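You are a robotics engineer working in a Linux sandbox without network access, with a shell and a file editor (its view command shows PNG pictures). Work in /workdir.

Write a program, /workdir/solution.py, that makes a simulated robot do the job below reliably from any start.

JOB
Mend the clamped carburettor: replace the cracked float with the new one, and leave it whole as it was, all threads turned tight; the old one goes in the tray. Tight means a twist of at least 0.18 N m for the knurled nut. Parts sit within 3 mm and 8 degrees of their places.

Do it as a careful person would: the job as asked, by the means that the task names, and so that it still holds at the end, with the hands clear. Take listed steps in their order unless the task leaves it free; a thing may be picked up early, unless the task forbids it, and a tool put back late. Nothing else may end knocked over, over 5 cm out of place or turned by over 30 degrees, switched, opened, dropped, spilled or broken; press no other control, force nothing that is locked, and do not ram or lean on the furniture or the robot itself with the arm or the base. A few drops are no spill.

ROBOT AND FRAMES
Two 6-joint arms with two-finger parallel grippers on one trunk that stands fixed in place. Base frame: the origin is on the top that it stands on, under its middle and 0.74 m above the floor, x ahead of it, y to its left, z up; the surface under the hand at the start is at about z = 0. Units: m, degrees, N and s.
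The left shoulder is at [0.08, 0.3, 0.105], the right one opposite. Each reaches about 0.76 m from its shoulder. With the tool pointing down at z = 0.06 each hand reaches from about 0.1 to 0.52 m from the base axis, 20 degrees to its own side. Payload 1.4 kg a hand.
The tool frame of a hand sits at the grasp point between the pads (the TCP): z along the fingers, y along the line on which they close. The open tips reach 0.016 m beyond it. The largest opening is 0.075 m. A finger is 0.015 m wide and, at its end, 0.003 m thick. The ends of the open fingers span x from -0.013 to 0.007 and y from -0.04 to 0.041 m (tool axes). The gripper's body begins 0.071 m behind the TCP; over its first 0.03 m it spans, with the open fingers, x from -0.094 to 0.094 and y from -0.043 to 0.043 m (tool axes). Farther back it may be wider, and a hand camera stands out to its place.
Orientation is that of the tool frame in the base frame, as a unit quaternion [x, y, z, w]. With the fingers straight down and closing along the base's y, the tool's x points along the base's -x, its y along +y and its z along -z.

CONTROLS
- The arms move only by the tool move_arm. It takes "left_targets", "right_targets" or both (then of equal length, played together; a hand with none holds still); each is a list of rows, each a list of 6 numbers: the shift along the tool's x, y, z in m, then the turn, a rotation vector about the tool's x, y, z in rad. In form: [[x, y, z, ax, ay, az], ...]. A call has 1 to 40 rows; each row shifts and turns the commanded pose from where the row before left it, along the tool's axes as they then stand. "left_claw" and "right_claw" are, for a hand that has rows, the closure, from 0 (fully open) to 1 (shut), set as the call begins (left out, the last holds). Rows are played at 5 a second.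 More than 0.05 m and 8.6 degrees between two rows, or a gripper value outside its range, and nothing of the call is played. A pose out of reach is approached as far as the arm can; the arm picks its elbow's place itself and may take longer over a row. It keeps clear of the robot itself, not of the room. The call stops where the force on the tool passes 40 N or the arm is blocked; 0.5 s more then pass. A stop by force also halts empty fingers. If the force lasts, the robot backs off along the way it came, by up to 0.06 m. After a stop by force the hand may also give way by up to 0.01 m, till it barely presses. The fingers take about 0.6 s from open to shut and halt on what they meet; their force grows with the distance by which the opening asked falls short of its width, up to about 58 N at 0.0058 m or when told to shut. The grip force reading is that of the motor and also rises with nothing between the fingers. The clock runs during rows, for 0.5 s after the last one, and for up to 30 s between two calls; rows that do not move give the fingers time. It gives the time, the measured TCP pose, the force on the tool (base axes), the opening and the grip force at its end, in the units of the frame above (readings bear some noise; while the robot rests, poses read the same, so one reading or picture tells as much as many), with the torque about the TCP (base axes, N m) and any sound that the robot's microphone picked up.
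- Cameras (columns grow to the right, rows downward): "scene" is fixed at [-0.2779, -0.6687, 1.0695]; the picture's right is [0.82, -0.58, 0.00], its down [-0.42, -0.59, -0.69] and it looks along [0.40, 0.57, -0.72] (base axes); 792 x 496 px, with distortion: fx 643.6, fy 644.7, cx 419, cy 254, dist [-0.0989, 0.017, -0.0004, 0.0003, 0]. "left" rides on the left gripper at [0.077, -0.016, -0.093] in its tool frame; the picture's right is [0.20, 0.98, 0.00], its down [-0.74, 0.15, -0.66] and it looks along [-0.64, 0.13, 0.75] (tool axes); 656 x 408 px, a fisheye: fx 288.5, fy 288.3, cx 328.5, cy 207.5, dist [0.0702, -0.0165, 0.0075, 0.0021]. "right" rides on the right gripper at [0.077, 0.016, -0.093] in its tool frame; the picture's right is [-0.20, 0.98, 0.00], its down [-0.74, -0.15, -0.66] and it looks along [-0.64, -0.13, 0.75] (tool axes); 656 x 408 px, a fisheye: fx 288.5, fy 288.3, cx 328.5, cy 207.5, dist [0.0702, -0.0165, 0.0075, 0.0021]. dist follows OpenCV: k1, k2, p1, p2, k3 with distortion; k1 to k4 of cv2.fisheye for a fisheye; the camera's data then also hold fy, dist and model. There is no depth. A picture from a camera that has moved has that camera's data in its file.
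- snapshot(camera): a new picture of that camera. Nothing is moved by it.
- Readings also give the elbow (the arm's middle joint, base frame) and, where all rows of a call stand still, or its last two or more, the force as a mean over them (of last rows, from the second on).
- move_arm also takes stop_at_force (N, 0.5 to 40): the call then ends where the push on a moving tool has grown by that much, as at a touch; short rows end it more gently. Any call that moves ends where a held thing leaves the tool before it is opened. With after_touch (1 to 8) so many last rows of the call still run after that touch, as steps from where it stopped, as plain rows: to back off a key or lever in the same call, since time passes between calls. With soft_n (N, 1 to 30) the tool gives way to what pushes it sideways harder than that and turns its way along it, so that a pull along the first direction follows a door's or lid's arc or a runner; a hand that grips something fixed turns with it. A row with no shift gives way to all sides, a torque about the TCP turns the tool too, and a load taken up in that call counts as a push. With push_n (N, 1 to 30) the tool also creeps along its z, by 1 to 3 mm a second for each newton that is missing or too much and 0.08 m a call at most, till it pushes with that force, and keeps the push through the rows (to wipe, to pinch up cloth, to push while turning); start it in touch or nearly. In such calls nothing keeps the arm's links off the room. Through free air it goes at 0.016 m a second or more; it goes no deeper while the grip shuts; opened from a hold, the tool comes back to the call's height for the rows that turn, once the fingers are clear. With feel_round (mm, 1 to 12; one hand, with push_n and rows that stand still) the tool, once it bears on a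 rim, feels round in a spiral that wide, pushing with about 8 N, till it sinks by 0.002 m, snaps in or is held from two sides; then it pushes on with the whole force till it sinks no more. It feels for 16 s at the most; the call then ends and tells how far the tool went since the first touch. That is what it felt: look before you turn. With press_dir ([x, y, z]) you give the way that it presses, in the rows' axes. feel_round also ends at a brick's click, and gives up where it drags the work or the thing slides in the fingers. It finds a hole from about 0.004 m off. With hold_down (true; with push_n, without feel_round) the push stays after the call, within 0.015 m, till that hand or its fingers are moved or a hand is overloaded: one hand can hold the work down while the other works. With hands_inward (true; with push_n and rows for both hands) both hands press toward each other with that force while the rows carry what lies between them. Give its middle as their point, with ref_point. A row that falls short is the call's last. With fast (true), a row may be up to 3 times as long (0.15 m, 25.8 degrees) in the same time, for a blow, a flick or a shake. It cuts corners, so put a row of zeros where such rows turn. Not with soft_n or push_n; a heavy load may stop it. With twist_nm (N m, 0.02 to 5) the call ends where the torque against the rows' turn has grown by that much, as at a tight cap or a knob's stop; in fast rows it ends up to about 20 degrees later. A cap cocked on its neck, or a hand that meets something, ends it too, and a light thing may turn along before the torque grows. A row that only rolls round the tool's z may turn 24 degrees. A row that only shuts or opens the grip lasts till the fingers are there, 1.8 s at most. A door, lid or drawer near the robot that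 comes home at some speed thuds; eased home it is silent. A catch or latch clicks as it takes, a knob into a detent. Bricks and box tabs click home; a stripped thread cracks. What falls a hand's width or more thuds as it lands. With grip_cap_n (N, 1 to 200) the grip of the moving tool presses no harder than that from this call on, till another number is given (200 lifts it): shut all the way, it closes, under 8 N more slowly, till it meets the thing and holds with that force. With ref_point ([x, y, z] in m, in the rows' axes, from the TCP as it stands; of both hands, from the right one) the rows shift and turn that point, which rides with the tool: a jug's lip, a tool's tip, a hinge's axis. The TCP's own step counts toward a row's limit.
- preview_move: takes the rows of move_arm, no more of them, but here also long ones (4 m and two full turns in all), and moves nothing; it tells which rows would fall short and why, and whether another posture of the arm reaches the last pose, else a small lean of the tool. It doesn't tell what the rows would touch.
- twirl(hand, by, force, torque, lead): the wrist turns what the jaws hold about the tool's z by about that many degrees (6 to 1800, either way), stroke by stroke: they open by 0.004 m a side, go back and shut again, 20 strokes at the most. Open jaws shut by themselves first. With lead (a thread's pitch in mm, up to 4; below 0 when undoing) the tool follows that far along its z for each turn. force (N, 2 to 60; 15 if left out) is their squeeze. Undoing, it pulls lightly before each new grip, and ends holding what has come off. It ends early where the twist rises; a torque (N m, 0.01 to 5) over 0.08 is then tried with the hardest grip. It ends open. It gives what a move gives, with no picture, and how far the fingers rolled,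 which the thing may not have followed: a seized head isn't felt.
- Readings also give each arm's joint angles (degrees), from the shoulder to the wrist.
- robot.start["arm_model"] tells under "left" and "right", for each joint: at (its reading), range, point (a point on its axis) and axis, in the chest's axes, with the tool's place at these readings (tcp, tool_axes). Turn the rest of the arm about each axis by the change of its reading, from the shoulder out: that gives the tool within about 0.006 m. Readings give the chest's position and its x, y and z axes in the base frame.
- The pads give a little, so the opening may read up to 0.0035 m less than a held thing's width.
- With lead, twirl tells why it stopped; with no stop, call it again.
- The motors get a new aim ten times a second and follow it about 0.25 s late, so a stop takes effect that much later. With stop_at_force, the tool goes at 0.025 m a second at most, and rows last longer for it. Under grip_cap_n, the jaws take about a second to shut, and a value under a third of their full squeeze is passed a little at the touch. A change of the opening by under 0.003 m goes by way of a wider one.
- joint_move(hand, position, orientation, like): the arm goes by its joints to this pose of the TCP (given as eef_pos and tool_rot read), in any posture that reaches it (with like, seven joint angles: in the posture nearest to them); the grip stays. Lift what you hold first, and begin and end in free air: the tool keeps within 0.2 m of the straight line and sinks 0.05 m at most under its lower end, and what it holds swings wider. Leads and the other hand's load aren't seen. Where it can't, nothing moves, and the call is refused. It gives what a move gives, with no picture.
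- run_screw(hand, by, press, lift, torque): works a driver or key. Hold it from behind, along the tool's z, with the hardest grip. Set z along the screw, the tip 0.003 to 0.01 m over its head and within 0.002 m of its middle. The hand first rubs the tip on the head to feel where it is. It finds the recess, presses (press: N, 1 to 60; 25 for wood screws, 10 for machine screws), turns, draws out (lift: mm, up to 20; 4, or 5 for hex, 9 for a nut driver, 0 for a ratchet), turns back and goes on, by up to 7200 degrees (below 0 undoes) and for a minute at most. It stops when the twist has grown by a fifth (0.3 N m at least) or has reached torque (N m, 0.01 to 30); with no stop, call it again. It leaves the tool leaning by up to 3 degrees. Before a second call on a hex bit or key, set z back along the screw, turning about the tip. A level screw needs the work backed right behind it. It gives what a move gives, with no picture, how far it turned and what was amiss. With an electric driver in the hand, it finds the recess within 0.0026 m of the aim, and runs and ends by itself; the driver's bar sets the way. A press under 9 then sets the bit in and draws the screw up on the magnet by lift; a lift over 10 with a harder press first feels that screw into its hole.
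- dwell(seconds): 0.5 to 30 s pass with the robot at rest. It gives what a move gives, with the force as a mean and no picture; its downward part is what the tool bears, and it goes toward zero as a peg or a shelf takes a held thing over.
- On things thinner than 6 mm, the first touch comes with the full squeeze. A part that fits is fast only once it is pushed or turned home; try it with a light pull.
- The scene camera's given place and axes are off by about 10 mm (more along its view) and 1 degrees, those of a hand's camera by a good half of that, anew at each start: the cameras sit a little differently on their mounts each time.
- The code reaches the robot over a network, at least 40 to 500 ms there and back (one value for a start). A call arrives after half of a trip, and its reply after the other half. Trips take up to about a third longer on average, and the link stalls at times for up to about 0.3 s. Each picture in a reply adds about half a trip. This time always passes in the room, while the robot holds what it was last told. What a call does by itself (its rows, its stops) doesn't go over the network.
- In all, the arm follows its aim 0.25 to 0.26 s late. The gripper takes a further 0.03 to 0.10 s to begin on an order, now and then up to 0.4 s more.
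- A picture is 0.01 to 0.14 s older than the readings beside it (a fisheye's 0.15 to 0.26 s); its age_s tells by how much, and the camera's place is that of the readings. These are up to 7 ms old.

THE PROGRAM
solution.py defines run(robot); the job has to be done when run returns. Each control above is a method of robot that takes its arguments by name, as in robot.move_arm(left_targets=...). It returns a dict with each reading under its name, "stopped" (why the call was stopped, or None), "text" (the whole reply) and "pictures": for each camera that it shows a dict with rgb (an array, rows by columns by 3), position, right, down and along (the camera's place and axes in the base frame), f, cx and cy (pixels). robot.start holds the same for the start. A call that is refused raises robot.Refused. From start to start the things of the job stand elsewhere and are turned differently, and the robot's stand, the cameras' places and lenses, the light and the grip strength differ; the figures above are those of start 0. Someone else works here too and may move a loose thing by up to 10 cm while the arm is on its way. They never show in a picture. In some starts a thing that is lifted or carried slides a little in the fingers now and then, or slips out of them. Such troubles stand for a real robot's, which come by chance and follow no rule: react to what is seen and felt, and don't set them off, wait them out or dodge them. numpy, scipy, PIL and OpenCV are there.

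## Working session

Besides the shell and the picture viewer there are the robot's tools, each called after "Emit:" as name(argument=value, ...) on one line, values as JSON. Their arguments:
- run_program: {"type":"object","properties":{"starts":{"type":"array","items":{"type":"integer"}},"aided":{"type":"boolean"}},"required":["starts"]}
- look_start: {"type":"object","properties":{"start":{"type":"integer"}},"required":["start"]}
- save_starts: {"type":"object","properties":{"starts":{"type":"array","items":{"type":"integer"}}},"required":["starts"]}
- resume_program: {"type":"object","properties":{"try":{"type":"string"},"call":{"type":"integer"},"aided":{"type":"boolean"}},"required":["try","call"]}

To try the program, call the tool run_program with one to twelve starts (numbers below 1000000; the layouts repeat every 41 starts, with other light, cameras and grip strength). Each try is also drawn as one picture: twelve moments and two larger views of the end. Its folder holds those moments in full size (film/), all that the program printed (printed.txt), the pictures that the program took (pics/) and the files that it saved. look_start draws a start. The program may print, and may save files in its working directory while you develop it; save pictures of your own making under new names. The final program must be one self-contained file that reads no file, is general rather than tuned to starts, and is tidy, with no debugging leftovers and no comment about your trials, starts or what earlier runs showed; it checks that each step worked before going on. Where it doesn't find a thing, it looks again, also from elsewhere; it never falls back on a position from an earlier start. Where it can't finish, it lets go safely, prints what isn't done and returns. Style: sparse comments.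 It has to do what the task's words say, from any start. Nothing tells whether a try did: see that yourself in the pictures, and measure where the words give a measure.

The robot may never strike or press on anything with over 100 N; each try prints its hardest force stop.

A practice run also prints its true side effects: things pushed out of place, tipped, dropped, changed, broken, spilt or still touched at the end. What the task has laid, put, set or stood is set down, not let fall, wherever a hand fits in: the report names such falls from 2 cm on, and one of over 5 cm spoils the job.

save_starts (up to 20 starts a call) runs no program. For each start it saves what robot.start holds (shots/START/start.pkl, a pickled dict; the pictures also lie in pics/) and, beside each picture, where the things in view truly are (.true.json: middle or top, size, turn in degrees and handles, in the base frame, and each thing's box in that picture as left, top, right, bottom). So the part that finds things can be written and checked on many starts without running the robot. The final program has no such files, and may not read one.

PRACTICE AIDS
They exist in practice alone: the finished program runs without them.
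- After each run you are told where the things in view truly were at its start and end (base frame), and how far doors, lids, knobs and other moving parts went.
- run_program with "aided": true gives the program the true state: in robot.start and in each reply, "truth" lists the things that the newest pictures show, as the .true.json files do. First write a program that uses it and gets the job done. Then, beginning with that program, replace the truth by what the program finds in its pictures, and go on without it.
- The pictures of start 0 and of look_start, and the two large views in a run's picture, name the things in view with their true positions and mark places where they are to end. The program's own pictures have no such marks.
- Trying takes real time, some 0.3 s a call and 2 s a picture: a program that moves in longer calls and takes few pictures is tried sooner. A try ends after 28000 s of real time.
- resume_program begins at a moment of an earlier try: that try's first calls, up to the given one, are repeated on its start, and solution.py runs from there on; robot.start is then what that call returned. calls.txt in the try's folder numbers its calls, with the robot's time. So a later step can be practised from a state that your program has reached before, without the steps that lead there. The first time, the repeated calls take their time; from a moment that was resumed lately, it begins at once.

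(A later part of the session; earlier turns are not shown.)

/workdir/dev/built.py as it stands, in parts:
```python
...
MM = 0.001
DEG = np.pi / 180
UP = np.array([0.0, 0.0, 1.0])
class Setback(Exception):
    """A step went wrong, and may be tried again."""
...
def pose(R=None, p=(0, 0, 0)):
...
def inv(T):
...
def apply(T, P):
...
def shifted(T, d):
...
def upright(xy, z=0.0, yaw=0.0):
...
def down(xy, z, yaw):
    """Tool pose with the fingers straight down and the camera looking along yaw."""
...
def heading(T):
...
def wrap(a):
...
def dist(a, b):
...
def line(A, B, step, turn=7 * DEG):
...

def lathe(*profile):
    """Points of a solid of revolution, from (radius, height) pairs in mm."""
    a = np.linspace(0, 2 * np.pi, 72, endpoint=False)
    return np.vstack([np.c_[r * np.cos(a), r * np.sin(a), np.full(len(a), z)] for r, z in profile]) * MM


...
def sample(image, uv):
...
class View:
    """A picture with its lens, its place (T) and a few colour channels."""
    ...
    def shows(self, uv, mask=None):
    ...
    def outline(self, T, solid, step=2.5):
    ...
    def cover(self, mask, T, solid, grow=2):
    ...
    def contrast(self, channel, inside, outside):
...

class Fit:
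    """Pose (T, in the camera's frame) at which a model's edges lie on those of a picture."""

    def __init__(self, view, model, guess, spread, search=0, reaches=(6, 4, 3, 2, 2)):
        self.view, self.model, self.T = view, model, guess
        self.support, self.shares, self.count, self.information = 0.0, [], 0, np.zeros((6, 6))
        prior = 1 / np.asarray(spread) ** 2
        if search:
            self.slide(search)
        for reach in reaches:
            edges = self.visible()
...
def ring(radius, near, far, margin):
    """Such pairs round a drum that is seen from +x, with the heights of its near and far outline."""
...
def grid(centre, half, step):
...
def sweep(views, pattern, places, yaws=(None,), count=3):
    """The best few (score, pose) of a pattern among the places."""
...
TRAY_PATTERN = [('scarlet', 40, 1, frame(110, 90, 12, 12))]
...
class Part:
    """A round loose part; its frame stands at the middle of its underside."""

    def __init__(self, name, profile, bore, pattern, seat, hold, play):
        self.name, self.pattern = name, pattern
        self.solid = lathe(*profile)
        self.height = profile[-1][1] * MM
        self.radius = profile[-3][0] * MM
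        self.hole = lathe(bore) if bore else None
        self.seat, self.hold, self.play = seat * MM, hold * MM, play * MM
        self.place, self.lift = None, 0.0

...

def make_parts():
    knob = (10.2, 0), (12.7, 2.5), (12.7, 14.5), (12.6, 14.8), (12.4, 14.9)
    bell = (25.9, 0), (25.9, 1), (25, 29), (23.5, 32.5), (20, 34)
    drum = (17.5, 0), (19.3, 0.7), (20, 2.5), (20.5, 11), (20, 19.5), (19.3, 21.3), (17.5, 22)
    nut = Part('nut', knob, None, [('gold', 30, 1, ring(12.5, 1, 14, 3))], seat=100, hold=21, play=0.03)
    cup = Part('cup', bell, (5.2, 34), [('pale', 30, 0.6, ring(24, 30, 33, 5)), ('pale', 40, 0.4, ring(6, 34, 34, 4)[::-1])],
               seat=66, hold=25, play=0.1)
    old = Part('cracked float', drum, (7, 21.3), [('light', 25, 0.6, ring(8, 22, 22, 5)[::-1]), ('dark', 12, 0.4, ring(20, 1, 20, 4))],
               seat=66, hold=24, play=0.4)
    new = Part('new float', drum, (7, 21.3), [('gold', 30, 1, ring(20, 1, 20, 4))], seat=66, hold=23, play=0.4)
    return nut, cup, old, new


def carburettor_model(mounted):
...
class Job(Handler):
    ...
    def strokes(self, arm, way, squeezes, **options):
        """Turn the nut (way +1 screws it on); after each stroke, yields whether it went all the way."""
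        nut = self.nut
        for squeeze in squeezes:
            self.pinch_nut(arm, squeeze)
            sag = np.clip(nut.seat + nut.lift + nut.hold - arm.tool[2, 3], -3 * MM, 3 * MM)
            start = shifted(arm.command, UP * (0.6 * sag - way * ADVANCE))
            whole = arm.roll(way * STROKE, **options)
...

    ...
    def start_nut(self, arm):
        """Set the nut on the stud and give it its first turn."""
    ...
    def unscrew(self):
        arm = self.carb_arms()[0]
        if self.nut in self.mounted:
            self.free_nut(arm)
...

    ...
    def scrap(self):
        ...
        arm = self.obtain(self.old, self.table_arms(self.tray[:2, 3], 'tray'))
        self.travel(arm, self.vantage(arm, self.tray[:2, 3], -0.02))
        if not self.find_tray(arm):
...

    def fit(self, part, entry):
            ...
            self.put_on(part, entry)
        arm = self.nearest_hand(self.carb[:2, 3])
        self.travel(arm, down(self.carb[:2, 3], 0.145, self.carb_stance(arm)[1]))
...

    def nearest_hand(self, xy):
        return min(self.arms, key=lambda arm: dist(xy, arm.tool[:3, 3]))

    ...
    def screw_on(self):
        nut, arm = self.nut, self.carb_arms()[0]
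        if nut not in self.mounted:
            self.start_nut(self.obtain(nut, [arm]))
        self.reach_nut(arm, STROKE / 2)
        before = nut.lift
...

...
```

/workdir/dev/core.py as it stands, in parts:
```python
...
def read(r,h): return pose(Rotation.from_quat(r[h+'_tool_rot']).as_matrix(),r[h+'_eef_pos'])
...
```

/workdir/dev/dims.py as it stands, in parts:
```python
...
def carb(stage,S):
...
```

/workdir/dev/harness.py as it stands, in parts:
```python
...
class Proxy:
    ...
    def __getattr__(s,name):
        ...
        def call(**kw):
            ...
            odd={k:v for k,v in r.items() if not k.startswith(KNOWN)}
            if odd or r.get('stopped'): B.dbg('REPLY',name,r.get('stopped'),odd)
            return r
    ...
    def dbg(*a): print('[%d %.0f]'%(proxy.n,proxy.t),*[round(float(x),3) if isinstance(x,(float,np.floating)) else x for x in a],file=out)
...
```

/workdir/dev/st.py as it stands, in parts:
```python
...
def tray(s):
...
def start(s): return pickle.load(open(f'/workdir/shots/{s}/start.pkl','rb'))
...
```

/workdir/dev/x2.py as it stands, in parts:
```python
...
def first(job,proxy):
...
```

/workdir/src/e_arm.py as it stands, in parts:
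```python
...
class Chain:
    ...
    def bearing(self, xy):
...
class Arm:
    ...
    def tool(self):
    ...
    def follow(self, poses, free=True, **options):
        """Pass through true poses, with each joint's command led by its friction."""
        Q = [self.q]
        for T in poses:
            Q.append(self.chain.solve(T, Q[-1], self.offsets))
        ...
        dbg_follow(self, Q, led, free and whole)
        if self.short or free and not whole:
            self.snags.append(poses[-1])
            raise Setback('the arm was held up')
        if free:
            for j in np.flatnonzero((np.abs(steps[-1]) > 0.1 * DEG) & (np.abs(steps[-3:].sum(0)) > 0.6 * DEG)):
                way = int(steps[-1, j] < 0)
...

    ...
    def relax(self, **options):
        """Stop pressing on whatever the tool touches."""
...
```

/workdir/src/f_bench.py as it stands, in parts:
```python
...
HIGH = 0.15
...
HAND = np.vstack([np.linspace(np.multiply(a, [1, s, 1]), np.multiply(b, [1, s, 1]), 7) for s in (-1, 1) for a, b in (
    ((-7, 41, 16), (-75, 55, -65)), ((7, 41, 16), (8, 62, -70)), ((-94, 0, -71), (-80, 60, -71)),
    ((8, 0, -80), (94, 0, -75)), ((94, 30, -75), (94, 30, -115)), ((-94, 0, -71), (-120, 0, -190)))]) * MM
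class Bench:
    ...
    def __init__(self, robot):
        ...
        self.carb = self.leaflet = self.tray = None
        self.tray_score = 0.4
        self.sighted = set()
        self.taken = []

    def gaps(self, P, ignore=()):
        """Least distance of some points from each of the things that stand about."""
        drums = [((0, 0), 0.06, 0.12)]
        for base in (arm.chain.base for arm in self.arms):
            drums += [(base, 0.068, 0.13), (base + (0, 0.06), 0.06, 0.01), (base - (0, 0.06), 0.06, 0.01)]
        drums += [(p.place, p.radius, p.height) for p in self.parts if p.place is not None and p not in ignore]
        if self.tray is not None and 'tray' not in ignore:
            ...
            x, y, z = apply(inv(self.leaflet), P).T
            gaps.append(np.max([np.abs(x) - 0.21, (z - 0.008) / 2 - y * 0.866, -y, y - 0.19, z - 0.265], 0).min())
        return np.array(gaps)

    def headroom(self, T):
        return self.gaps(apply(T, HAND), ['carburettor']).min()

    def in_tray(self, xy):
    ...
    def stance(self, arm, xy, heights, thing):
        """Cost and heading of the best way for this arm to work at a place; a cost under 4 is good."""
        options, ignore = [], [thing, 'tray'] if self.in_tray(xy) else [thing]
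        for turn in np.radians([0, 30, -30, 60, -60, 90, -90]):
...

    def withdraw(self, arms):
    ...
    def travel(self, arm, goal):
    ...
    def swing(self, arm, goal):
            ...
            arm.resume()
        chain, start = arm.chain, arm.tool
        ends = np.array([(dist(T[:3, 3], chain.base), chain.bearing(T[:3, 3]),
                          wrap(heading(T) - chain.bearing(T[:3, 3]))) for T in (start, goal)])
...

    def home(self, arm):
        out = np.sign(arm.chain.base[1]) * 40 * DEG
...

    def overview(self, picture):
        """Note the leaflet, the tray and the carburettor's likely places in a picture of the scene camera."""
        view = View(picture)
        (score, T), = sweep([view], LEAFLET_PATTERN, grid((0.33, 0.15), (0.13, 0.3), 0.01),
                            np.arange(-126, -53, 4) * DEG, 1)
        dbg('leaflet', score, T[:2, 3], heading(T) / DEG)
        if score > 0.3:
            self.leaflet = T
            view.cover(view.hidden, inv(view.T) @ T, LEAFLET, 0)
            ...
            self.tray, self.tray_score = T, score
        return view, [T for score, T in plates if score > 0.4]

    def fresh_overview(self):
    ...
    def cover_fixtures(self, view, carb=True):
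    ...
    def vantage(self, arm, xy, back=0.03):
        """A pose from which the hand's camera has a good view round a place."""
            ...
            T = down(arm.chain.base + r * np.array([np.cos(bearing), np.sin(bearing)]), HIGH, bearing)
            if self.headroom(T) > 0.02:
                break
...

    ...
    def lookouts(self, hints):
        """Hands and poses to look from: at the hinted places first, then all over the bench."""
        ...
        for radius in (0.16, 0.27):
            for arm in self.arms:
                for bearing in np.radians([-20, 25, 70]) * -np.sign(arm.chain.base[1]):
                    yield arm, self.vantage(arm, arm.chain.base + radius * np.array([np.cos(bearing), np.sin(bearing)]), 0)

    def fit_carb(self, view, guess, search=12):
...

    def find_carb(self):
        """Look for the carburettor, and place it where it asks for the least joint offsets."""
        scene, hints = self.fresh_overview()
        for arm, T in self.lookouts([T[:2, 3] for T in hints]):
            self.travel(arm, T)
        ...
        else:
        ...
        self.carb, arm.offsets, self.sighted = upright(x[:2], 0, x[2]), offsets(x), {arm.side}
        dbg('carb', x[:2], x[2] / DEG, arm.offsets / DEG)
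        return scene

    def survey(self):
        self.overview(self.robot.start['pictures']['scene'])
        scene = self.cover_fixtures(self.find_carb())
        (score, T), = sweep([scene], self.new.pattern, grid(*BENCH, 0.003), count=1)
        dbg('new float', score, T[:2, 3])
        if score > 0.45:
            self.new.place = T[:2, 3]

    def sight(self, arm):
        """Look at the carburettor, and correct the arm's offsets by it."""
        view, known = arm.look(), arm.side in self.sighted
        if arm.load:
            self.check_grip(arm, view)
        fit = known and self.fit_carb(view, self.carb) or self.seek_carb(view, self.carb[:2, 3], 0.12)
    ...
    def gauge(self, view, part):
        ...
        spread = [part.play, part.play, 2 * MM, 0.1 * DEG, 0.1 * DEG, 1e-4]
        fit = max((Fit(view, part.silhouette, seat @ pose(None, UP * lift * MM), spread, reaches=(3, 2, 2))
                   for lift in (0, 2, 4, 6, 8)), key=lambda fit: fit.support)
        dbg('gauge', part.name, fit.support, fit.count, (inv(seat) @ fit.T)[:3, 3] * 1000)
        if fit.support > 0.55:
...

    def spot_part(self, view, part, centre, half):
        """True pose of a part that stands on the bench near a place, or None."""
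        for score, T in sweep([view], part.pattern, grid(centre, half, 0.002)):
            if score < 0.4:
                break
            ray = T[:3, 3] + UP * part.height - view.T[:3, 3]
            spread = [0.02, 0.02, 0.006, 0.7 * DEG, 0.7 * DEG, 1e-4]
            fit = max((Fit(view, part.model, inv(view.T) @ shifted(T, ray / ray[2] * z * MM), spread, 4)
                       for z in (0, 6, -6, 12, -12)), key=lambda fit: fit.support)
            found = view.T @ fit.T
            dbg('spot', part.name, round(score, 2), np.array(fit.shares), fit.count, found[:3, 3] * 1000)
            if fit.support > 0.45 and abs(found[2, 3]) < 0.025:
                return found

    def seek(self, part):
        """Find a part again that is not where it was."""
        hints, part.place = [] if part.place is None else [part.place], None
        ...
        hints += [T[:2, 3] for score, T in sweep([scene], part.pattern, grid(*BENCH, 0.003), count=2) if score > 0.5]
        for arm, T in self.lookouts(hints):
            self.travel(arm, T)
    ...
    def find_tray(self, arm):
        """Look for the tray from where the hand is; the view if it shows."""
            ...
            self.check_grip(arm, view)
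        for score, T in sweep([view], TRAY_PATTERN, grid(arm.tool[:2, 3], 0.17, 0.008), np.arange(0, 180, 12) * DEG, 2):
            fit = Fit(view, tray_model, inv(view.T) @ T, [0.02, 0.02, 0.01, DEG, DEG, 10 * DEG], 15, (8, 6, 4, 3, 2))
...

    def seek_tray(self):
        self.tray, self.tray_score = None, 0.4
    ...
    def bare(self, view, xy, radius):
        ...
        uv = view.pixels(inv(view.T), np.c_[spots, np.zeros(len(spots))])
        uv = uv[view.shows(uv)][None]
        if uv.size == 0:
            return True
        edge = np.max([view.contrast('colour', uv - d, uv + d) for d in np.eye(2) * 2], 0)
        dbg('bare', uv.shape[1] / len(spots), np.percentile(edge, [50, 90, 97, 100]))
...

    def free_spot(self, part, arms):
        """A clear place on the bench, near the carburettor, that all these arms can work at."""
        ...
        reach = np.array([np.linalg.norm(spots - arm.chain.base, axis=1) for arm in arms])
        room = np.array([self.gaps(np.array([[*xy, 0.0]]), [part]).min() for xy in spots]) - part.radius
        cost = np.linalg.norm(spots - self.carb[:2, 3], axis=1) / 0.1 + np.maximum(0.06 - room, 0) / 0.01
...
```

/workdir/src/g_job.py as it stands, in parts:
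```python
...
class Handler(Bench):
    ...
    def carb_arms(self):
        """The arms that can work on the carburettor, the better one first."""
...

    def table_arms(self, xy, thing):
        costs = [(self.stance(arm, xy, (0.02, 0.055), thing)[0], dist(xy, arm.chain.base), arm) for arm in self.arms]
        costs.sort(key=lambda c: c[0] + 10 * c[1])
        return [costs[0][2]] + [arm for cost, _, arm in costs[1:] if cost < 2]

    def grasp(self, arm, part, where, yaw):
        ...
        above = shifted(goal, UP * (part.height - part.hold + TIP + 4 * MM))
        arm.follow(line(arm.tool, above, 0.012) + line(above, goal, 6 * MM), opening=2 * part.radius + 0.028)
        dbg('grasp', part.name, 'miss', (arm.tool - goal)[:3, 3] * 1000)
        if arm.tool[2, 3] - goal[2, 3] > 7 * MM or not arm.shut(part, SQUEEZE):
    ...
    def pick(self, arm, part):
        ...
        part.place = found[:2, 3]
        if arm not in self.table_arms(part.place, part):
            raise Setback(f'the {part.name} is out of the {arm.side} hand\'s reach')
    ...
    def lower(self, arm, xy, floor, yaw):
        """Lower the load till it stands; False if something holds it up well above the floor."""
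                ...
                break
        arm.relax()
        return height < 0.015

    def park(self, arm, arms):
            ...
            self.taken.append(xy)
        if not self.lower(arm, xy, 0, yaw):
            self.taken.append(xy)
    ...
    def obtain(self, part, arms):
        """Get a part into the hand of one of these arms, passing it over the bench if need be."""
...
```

```bash
cd /workdir && cat > dev/ed.py <<'EOF'
def sub(f,a,b):
    f='/workdir/src/'+f; s=open(f).read(); assert s.count(a)==1,(f,s.count(a),a); open(f,'w').write(s.replace(a,b))
def cut(f,a,b,new):
    "replace from marker a up to (not including) marker b"
    f='/workdir/src/'+f; s=open(f).read(); assert s.count(a)==1,(f,s.count(a),a); i=s.index(a); j=s.index(b,i+1) if b else len(s); open(f,'w').write(s[:i]+new+s[j:])
EOF
cd dev && python - <<'EOF'
from ed import *
f='f_bench.py'
sub(f,'''        for base in (arm.chain.base for arm in self.arms):
            drums += [(base, 0.068, 0.13), (base + (0, 0.06), 0.06, 0.01), (base - (0, 0.06), 0.06, 0.01)]
''','''        for arm in self.arms:
            drums += [(arm.chain.base + (0, side), 0.06, 0.01) for side in (-0.06, 0.06)]
            drums.append((arm.chain.base, 0.068, 0.13) if arm in ignore else (arm.chain.base, 0.1, 0.5))
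''')
sub(f,"y - 0.19, z - 0.265], 0).min())","y - 0.19, z - 0.265], 0).min() - 0.012)")
sub(f,'''    def headroom(self, T):
        return self.gaps(apply(T, HAND), ['carburettor']).min()
''','''    def headroom(self, arm, T):
        return self.gaps(apply(T, HAND), [arm, 'carburettor']).min()
''')
sub(f,"[thing, 'tray'] if self.in_tray(xy) else [thing]","[arm, thing] + ['tray'] * int(self.in_tray(xy))")
sub(f,"self.headroom(T) > 0.02","self.headroom(arm, T) > 0.02")
sub(f,"self.gaps(np.array([[*xy, 0.0]]), [part])","self.gaps(np.array([[*xy, 0.0]]), [part, *arms])")
cut(f,"        chain, start = arm.chain, arm.tool\n","    def home(",'''        chain, start, z = arm.chain, arm.tool, max(HIGH, goal[2, 3])
        ends = np.array([(dist(T[:3, 3], chain.base), chain.bearing(T[:3, 3]),
                          wrap(heading(T) - chain.bearing(T[:3, 3]))) for T in (start, goal)])
        if dist(start[:3, 3], goal[:3, 3]) < 0.025 and abs(ends[1, 2] - ends[0, 2]) < 10 * DEG:
            z = max(start[2, 3], goal[2, 3])
        options = []
        for tuck in (0.6, 0.32, 0.28, 0.24, 0.2, 0.16):
            knots = [ends[0], *np.minimum(ends, [tuck, np.inf, np.inf]), ends[1]]
            polar = [ends[0]]
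            for a, b in zip(knots, knots[1:]):
                rows = np.abs(b - a) / [0.03, 5.5 * DEG, 7 * DEG]
                polar += list(np.linspace(a, b, int(np.ceil(max(rows[0], rows[1] + rows[2]))) + 1)[1:])
            path = [down(chain.base + r * np.array([np.cos(b), np.sin(b)]), z, b + turn) for r, b, turn in polar]
            room = np.array([self.headroom(arm, T) for T in path])
            options.append((min(room.min() - min(room[0], room[-1], 0.025), -0.002) + tuck / 100, path))
        path = max(options, key=lambda option: option[0])[1]
        arm.follow(join([start, path[0]], 0.02) + path[1:] + join([path[-1], goal], 0.02))

''')
sub(f,"        view = View(picture)\n","        view = View(picture)\n        view.T[:2, 3] += self.scene_error\n")
sub(f,"        self.tray_score = 0.4\n        self.sighted","        self.tray_score, self.scene_error = 0.4, np.zeros(2)\n        self.sighted")
sub(f,"if score > 0.3:\n            self.leaflet","if score > 0.25:\n            self.leaflet")
sub(f,"        return view, [T for score, T in plates if score > 0.4]","        return view, [T[:2, 3] for score, T in plates if score > 0.4]")
sub(f,'''        scene, hints = self.fresh_overview()
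        for arm, T in self.lookouts([T[:2, 3] for T in hints]):''','''        for arm, T in self.lookouts(hints):''')
sub(f,"    def find_carb(self):","    def find_carb(self, hints):")
sub(f,"        dbg('carb', x[:2], x[2] / DEG, arm.offsets / DEG)\n        return scene\n","        dbg('carb', x[:2], x[2] / DEG, arm.offsets / DEG)\n")
cut(f,"    def survey(self):","        (score, T), = sweep([scene], self.new",'''    def survey(self):
        """Find the carburettor, correct the scene camera by it, and note the other things."""
        pictures = [self.robot.start['pictures']['scene']]
        hints = self.overview(pictures[0])[1]
        self.withdraw(self.arms)
        pictures.append(self.robot.snapshot(camera='scene')['pictures']['scene'])
        hints = self.overview(pictures[1])[1] or hints
        self.find_carb(hints)
        if hints and dist(hints[0], self.carb[:3, 3]) < 0.055:
            self.scene_error += self.carb[:2, 3] - hints[0]
        self.tray_score = 0.4
        scene = self.cover_fixtures([self.overview(picture)[0] for picture in pictures][-1])
''')
sub(f,"            self.find_carb()\n","            self.find_carb(self.fresh_overview()[1])\n")
cut(f,"    def spot_part(","    def seek(",'''    def spot_part(self, view, part, centre, half):
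        """True pose of a part that stands on the bench near a place, or None."""
        found = [(0.5, None)]
        for score, T in sweep([view], part.pattern, grid(centre, half, 0.002), count=4):
            if score > 0.4:
                ray = T[:3, 3] + UP * part.height - view.T[:3, 3]
                spread = [0.02, 0.02, 0.006, 0.7 * DEG, 0.7 * DEG, 1e-4]
                fit = best(Fit(view, part.model, inv(view.T) @ shifted(T, ray / ray[2] * z * MM), spread, 4)
                           for z in (0, 6, -6, 12, -12))
                T = view.T @ fit.T
                dbg('spot', part.name, round(score, 2), np.array(fit.shares), fit.count, T[:3, 3] * 1000, part.merit(fit))
                if abs(T[2, 3]) < 0.025:
                    found.append((part.merit(fit) + 0.3 * (score - 0.8), T))
        return max(found, key=lambda f: f[0])[1]

''')
cut(f,"        for score, T in sweep([view], TRAY_PATTERN, grid(arm.tool","    def seek_tray",'''        (score, T), = sweep([view], TRAY_PATTERN, grid(arm.tool[:2, 3], 0.15, 0.006), np.arange(0, 180, 9) * DEG, 1)
        spread = [0.02, 0.02, 0.01, DEG, DEG, 10 * DEG]
        fit = best(Fit(view, tray_model, inv(view.T) @ T @ upright((0, 0), z, turn), spread, 18, (8, 6, 4, 3, 2))
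                   for z in (0, -0.008, 0.008) for turn in (0, np.pi / 2))
        found = view.T @ fit.T
        dbg('tray', score, fit.support, fit.count, found[:3, 3] * 1000)
        if score > 0.35 and fit.support > 0.45:
            self.tray, self.tray_score = upright(found[:2, 3], found[2, 3], heading(found)), 1
            return view

''')
sub(f,'''        fit = max((Fit(view, part.silhouette, seat @ pose(None, UP * lift * MM), spread, reaches=(3, 2, 2))
                   for lift in (0, 2, 4, 6, 8)), key=lambda fit: fit.support)
''','''        fit = best(Fit(view, part.silhouette, seat @ pose(None, UP * lift * MM), spread, reaches=(3, 2, 2))
                   for lift in (0, 2, 4, 6, 8))
''')
sub(f,"fit.count, (inv(seat) @ fit.T)[:3, 3] * 1000)","fit.count, (inv(seat) @ fit.T)[:3, 3] * 1000, part.merit(fit))")
sub('a_geometry.py','''def lathe(''','''def join(poses, step):
    """Steps through some poses, without those that would stand still."""
    return [T for A, B in zip(poses, poses[1:]) if np.abs(A - B).max() > 1e-6 for T in line(A, B, step)]


def lathe(''')
open('/workdir/src/b_view.py','a').write('''

def best(fits):
    return max(fits, key=lambda fit: fit.support)
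''')
sub('b_view.py',"\n\nclass Fit:",'''
    def roughness(self, uv):
        return np.max([self.contrast('colour', uv[None] - d, uv[None] + d) for d in np.eye(2) * 2], 0)


class Fit:''')
cut(f,"        uv = uv[view.shows(uv)][None]","    def free_spot",'''        uv = uv[view.shows(uv)]
        return not len(uv) or np.percentile(view.roughness(uv), 97) < 30

''')
f='d_search.py'
sub(f,"pattern, seat, hold, play):\n        self.name, self.pattern = name, pattern","pattern, finish, seat, hold, play):\n        self.name, self.pattern, self.finish = name, pattern, finish")
sub(f,"\n\ndef make_parts",'''
    def merit(self, fit):
        """A fit's support, less what speaks against it in the colour and grain within the outline."""
        view, (gold, grain) = fit.view, self.finish
        inside = cv2.erode(view.cover(np.zeros_like(view.hidden), fit.T, self.solid, 0), np.ones((5, 5), np.uint8))
        uv = np.argwhere(inside)[:, ::-1]
        uv = uv[view.shows(uv)]
        if len(uv) < 20 or fit.count < 25:
            return 0.0
        tint = abs(np.median(sample(view.channels['gold'], uv[None])) - gold)
        return fit.support - max(tint - 7, 0) / 40 - max(np.percentile(view.roughness(uv), 40) - grain, 0) / 20


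def make_parts''')
cut(f,"    nut = Part('nut'","    return nut, cup",'''    nut = Part('nut', knob, None, [('gold', 30, 1, ring(12.5, 1, 14, 3))],
               finish=(60, 40), seat=100, hold=21, play=0.03)
    cup = Part('cup', bell, (5.2, 34), [('pale', 30, 0.6, ring(24, 30, 33, 5)), ('pale', 40, 0.4, ring(6, 34, 34, 4)[::-1])],
               finish=(5, 20), seat=66, hold=25, play=0.1)
    old = Part('cracked float', drum, (7, 21.3), [('light', 25, 0.6, ring(8, 22, 22, 5)[::-1]), ('dark', 12, 0.4, ring(20, 1, 20, 4))],
               finish=(25, 8), seat=66, hold=24, play=0.4)
    new = Part('new float', drum, (7, 21.3), [('gold', 30, 1, ring(20, 1, 20, 4))],
               finish=(61, 35), seat=66, hold=23, play=0.4)
''')
f='e_arm.py'
sub(f,'''        if self.short or free and not whole:
            self.snags.append(poses[-1])
            raise Setback('the arm was held up')
''','''        if self.short or free and not whole:
            self.snags.append(poses[-1])
        if free and not whole:
            raise Setback('the arm was held up')
''')
sub(f,"        Q = [self.q]\n        for T in poses:","        Q = [self.q]\n        for T in poses or [self.tool]:")
f='g_job.py'
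sub(f,'''    def table_arms(self, xy, thing):
''','''    def table_arms(self, xy, thing, limit=1.5):
        """The arms that can work at a place on the bench, the better one first."""
''')
sub(f,"for cost, _, arm in costs[1:] if cost < 2]","for cost, _, arm in costs[1:] if cost < limit]")
sub(f,"if arm not in self.table_arms(part.place, part):","if arm not in self.table_arms(part.place, part, 4):")
sub(f,'''        arm.follow(line(arm.tool, above, 0.012) + line(above, goal, 6 * MM), opening=2 * part.radius + 0.028)
''','''        near = shifted(goal, UP * 8 * MM)
        arm.follow(line(arm.tool, above, 0.012) + line(above, near, 6 * MM), opening=2 * part.radius + 0.028)
        dbg('near', part.name, 'miss', (arm.tool - near)[:3, 3] * 1000)
        arm.follow(line(near, shifted(goal, 0.5 * np.clip((near - arm.tool)[:3, 3], -5 * MM, 5 * MM)), 4 * MM))
''')
sub(f,"        return height < 0.015","        return height < 0.015 and not short")
sub(f,"        arm.relax()\n        return height","        short = arm.short\n        arm.relax()\n        return height")
f='h_job.py'
cut(f,"        self.travel(arm, self.vantage(arm, self.tray[:2, 3], -0.02))","        if not self.lower(arm",'''        for z in (0.13, 0.085, 0.085):
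            xy = self.tray[:2, 3]
            if arm not in self.table_arms(xy, 'tray', 4):
                raise Setback(f'the tray is out of the {arm.side} hand\\'s reach')
            yaw = self.stance(arm, xy, (0.025, 0.06), 'tray')[1]
            self.travel(arm, down(xy, z, yaw))
            if not self.find_tray(arm):
                self.seek_tray()
                raise Setback('the tray was not where it had been')
            if z < 0.1 and dist(xy, self.tray[:3, 3]) < 0.02:
                break
''')
sub(f,'''        nut, arm = self.nut, self.carb_arms()[0]
        if nut not in self.mounted:
            self.start_nut(self.obtain(nut, [arm]))
''','''        nut = self.nut
        if nut not in self.mounted:
            self.start_nut(self.obtain(nut, self.carb_arms()))
        arm = self.nearest_hand(self.carb[:2, 3])
''')
sub(f,"        return min(self.arms, key=lambda arm: dist(xy, arm.tool[:3, 3]))","        return min(self.carb_arms(), key=lambda arm: dist(self.carb[:3, 3], arm.tool[:3, 3]))")
s=open('/workdir/src/h_job.py').read().replace("self.nearest_hand(self.carb[:2, 3])","self.nearest_hand()").replace("def nearest_hand(self, xy)","def nearest_hand(self)"); open('/workdir/src/h_job.py','w').write(s)
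sub(f,'''        arm = self.carb_arms()[0]
        self.travel(arm, down(self.carb[:2, 3], HIGH, self.carb_stance''','''        arm = self.nearest_hand()
        self.travel(arm, down(self.carb[:2, 3], HIGH, self.carb_stance''')
EOF
sed -i "s/B.dbg('REPLY',name,r.get('stopped'),odd)/B.dbg('REPLY',name,r.get('stopped'),odd,'widths',r.get('left_width'),r.get('right_width'))/" harness.py
cd .. && dev/build.sh '' '' && python -m pyflakes dev/built.py 2>/dev/null | grep -v "dbg" | head
```

```text
(no output)
```

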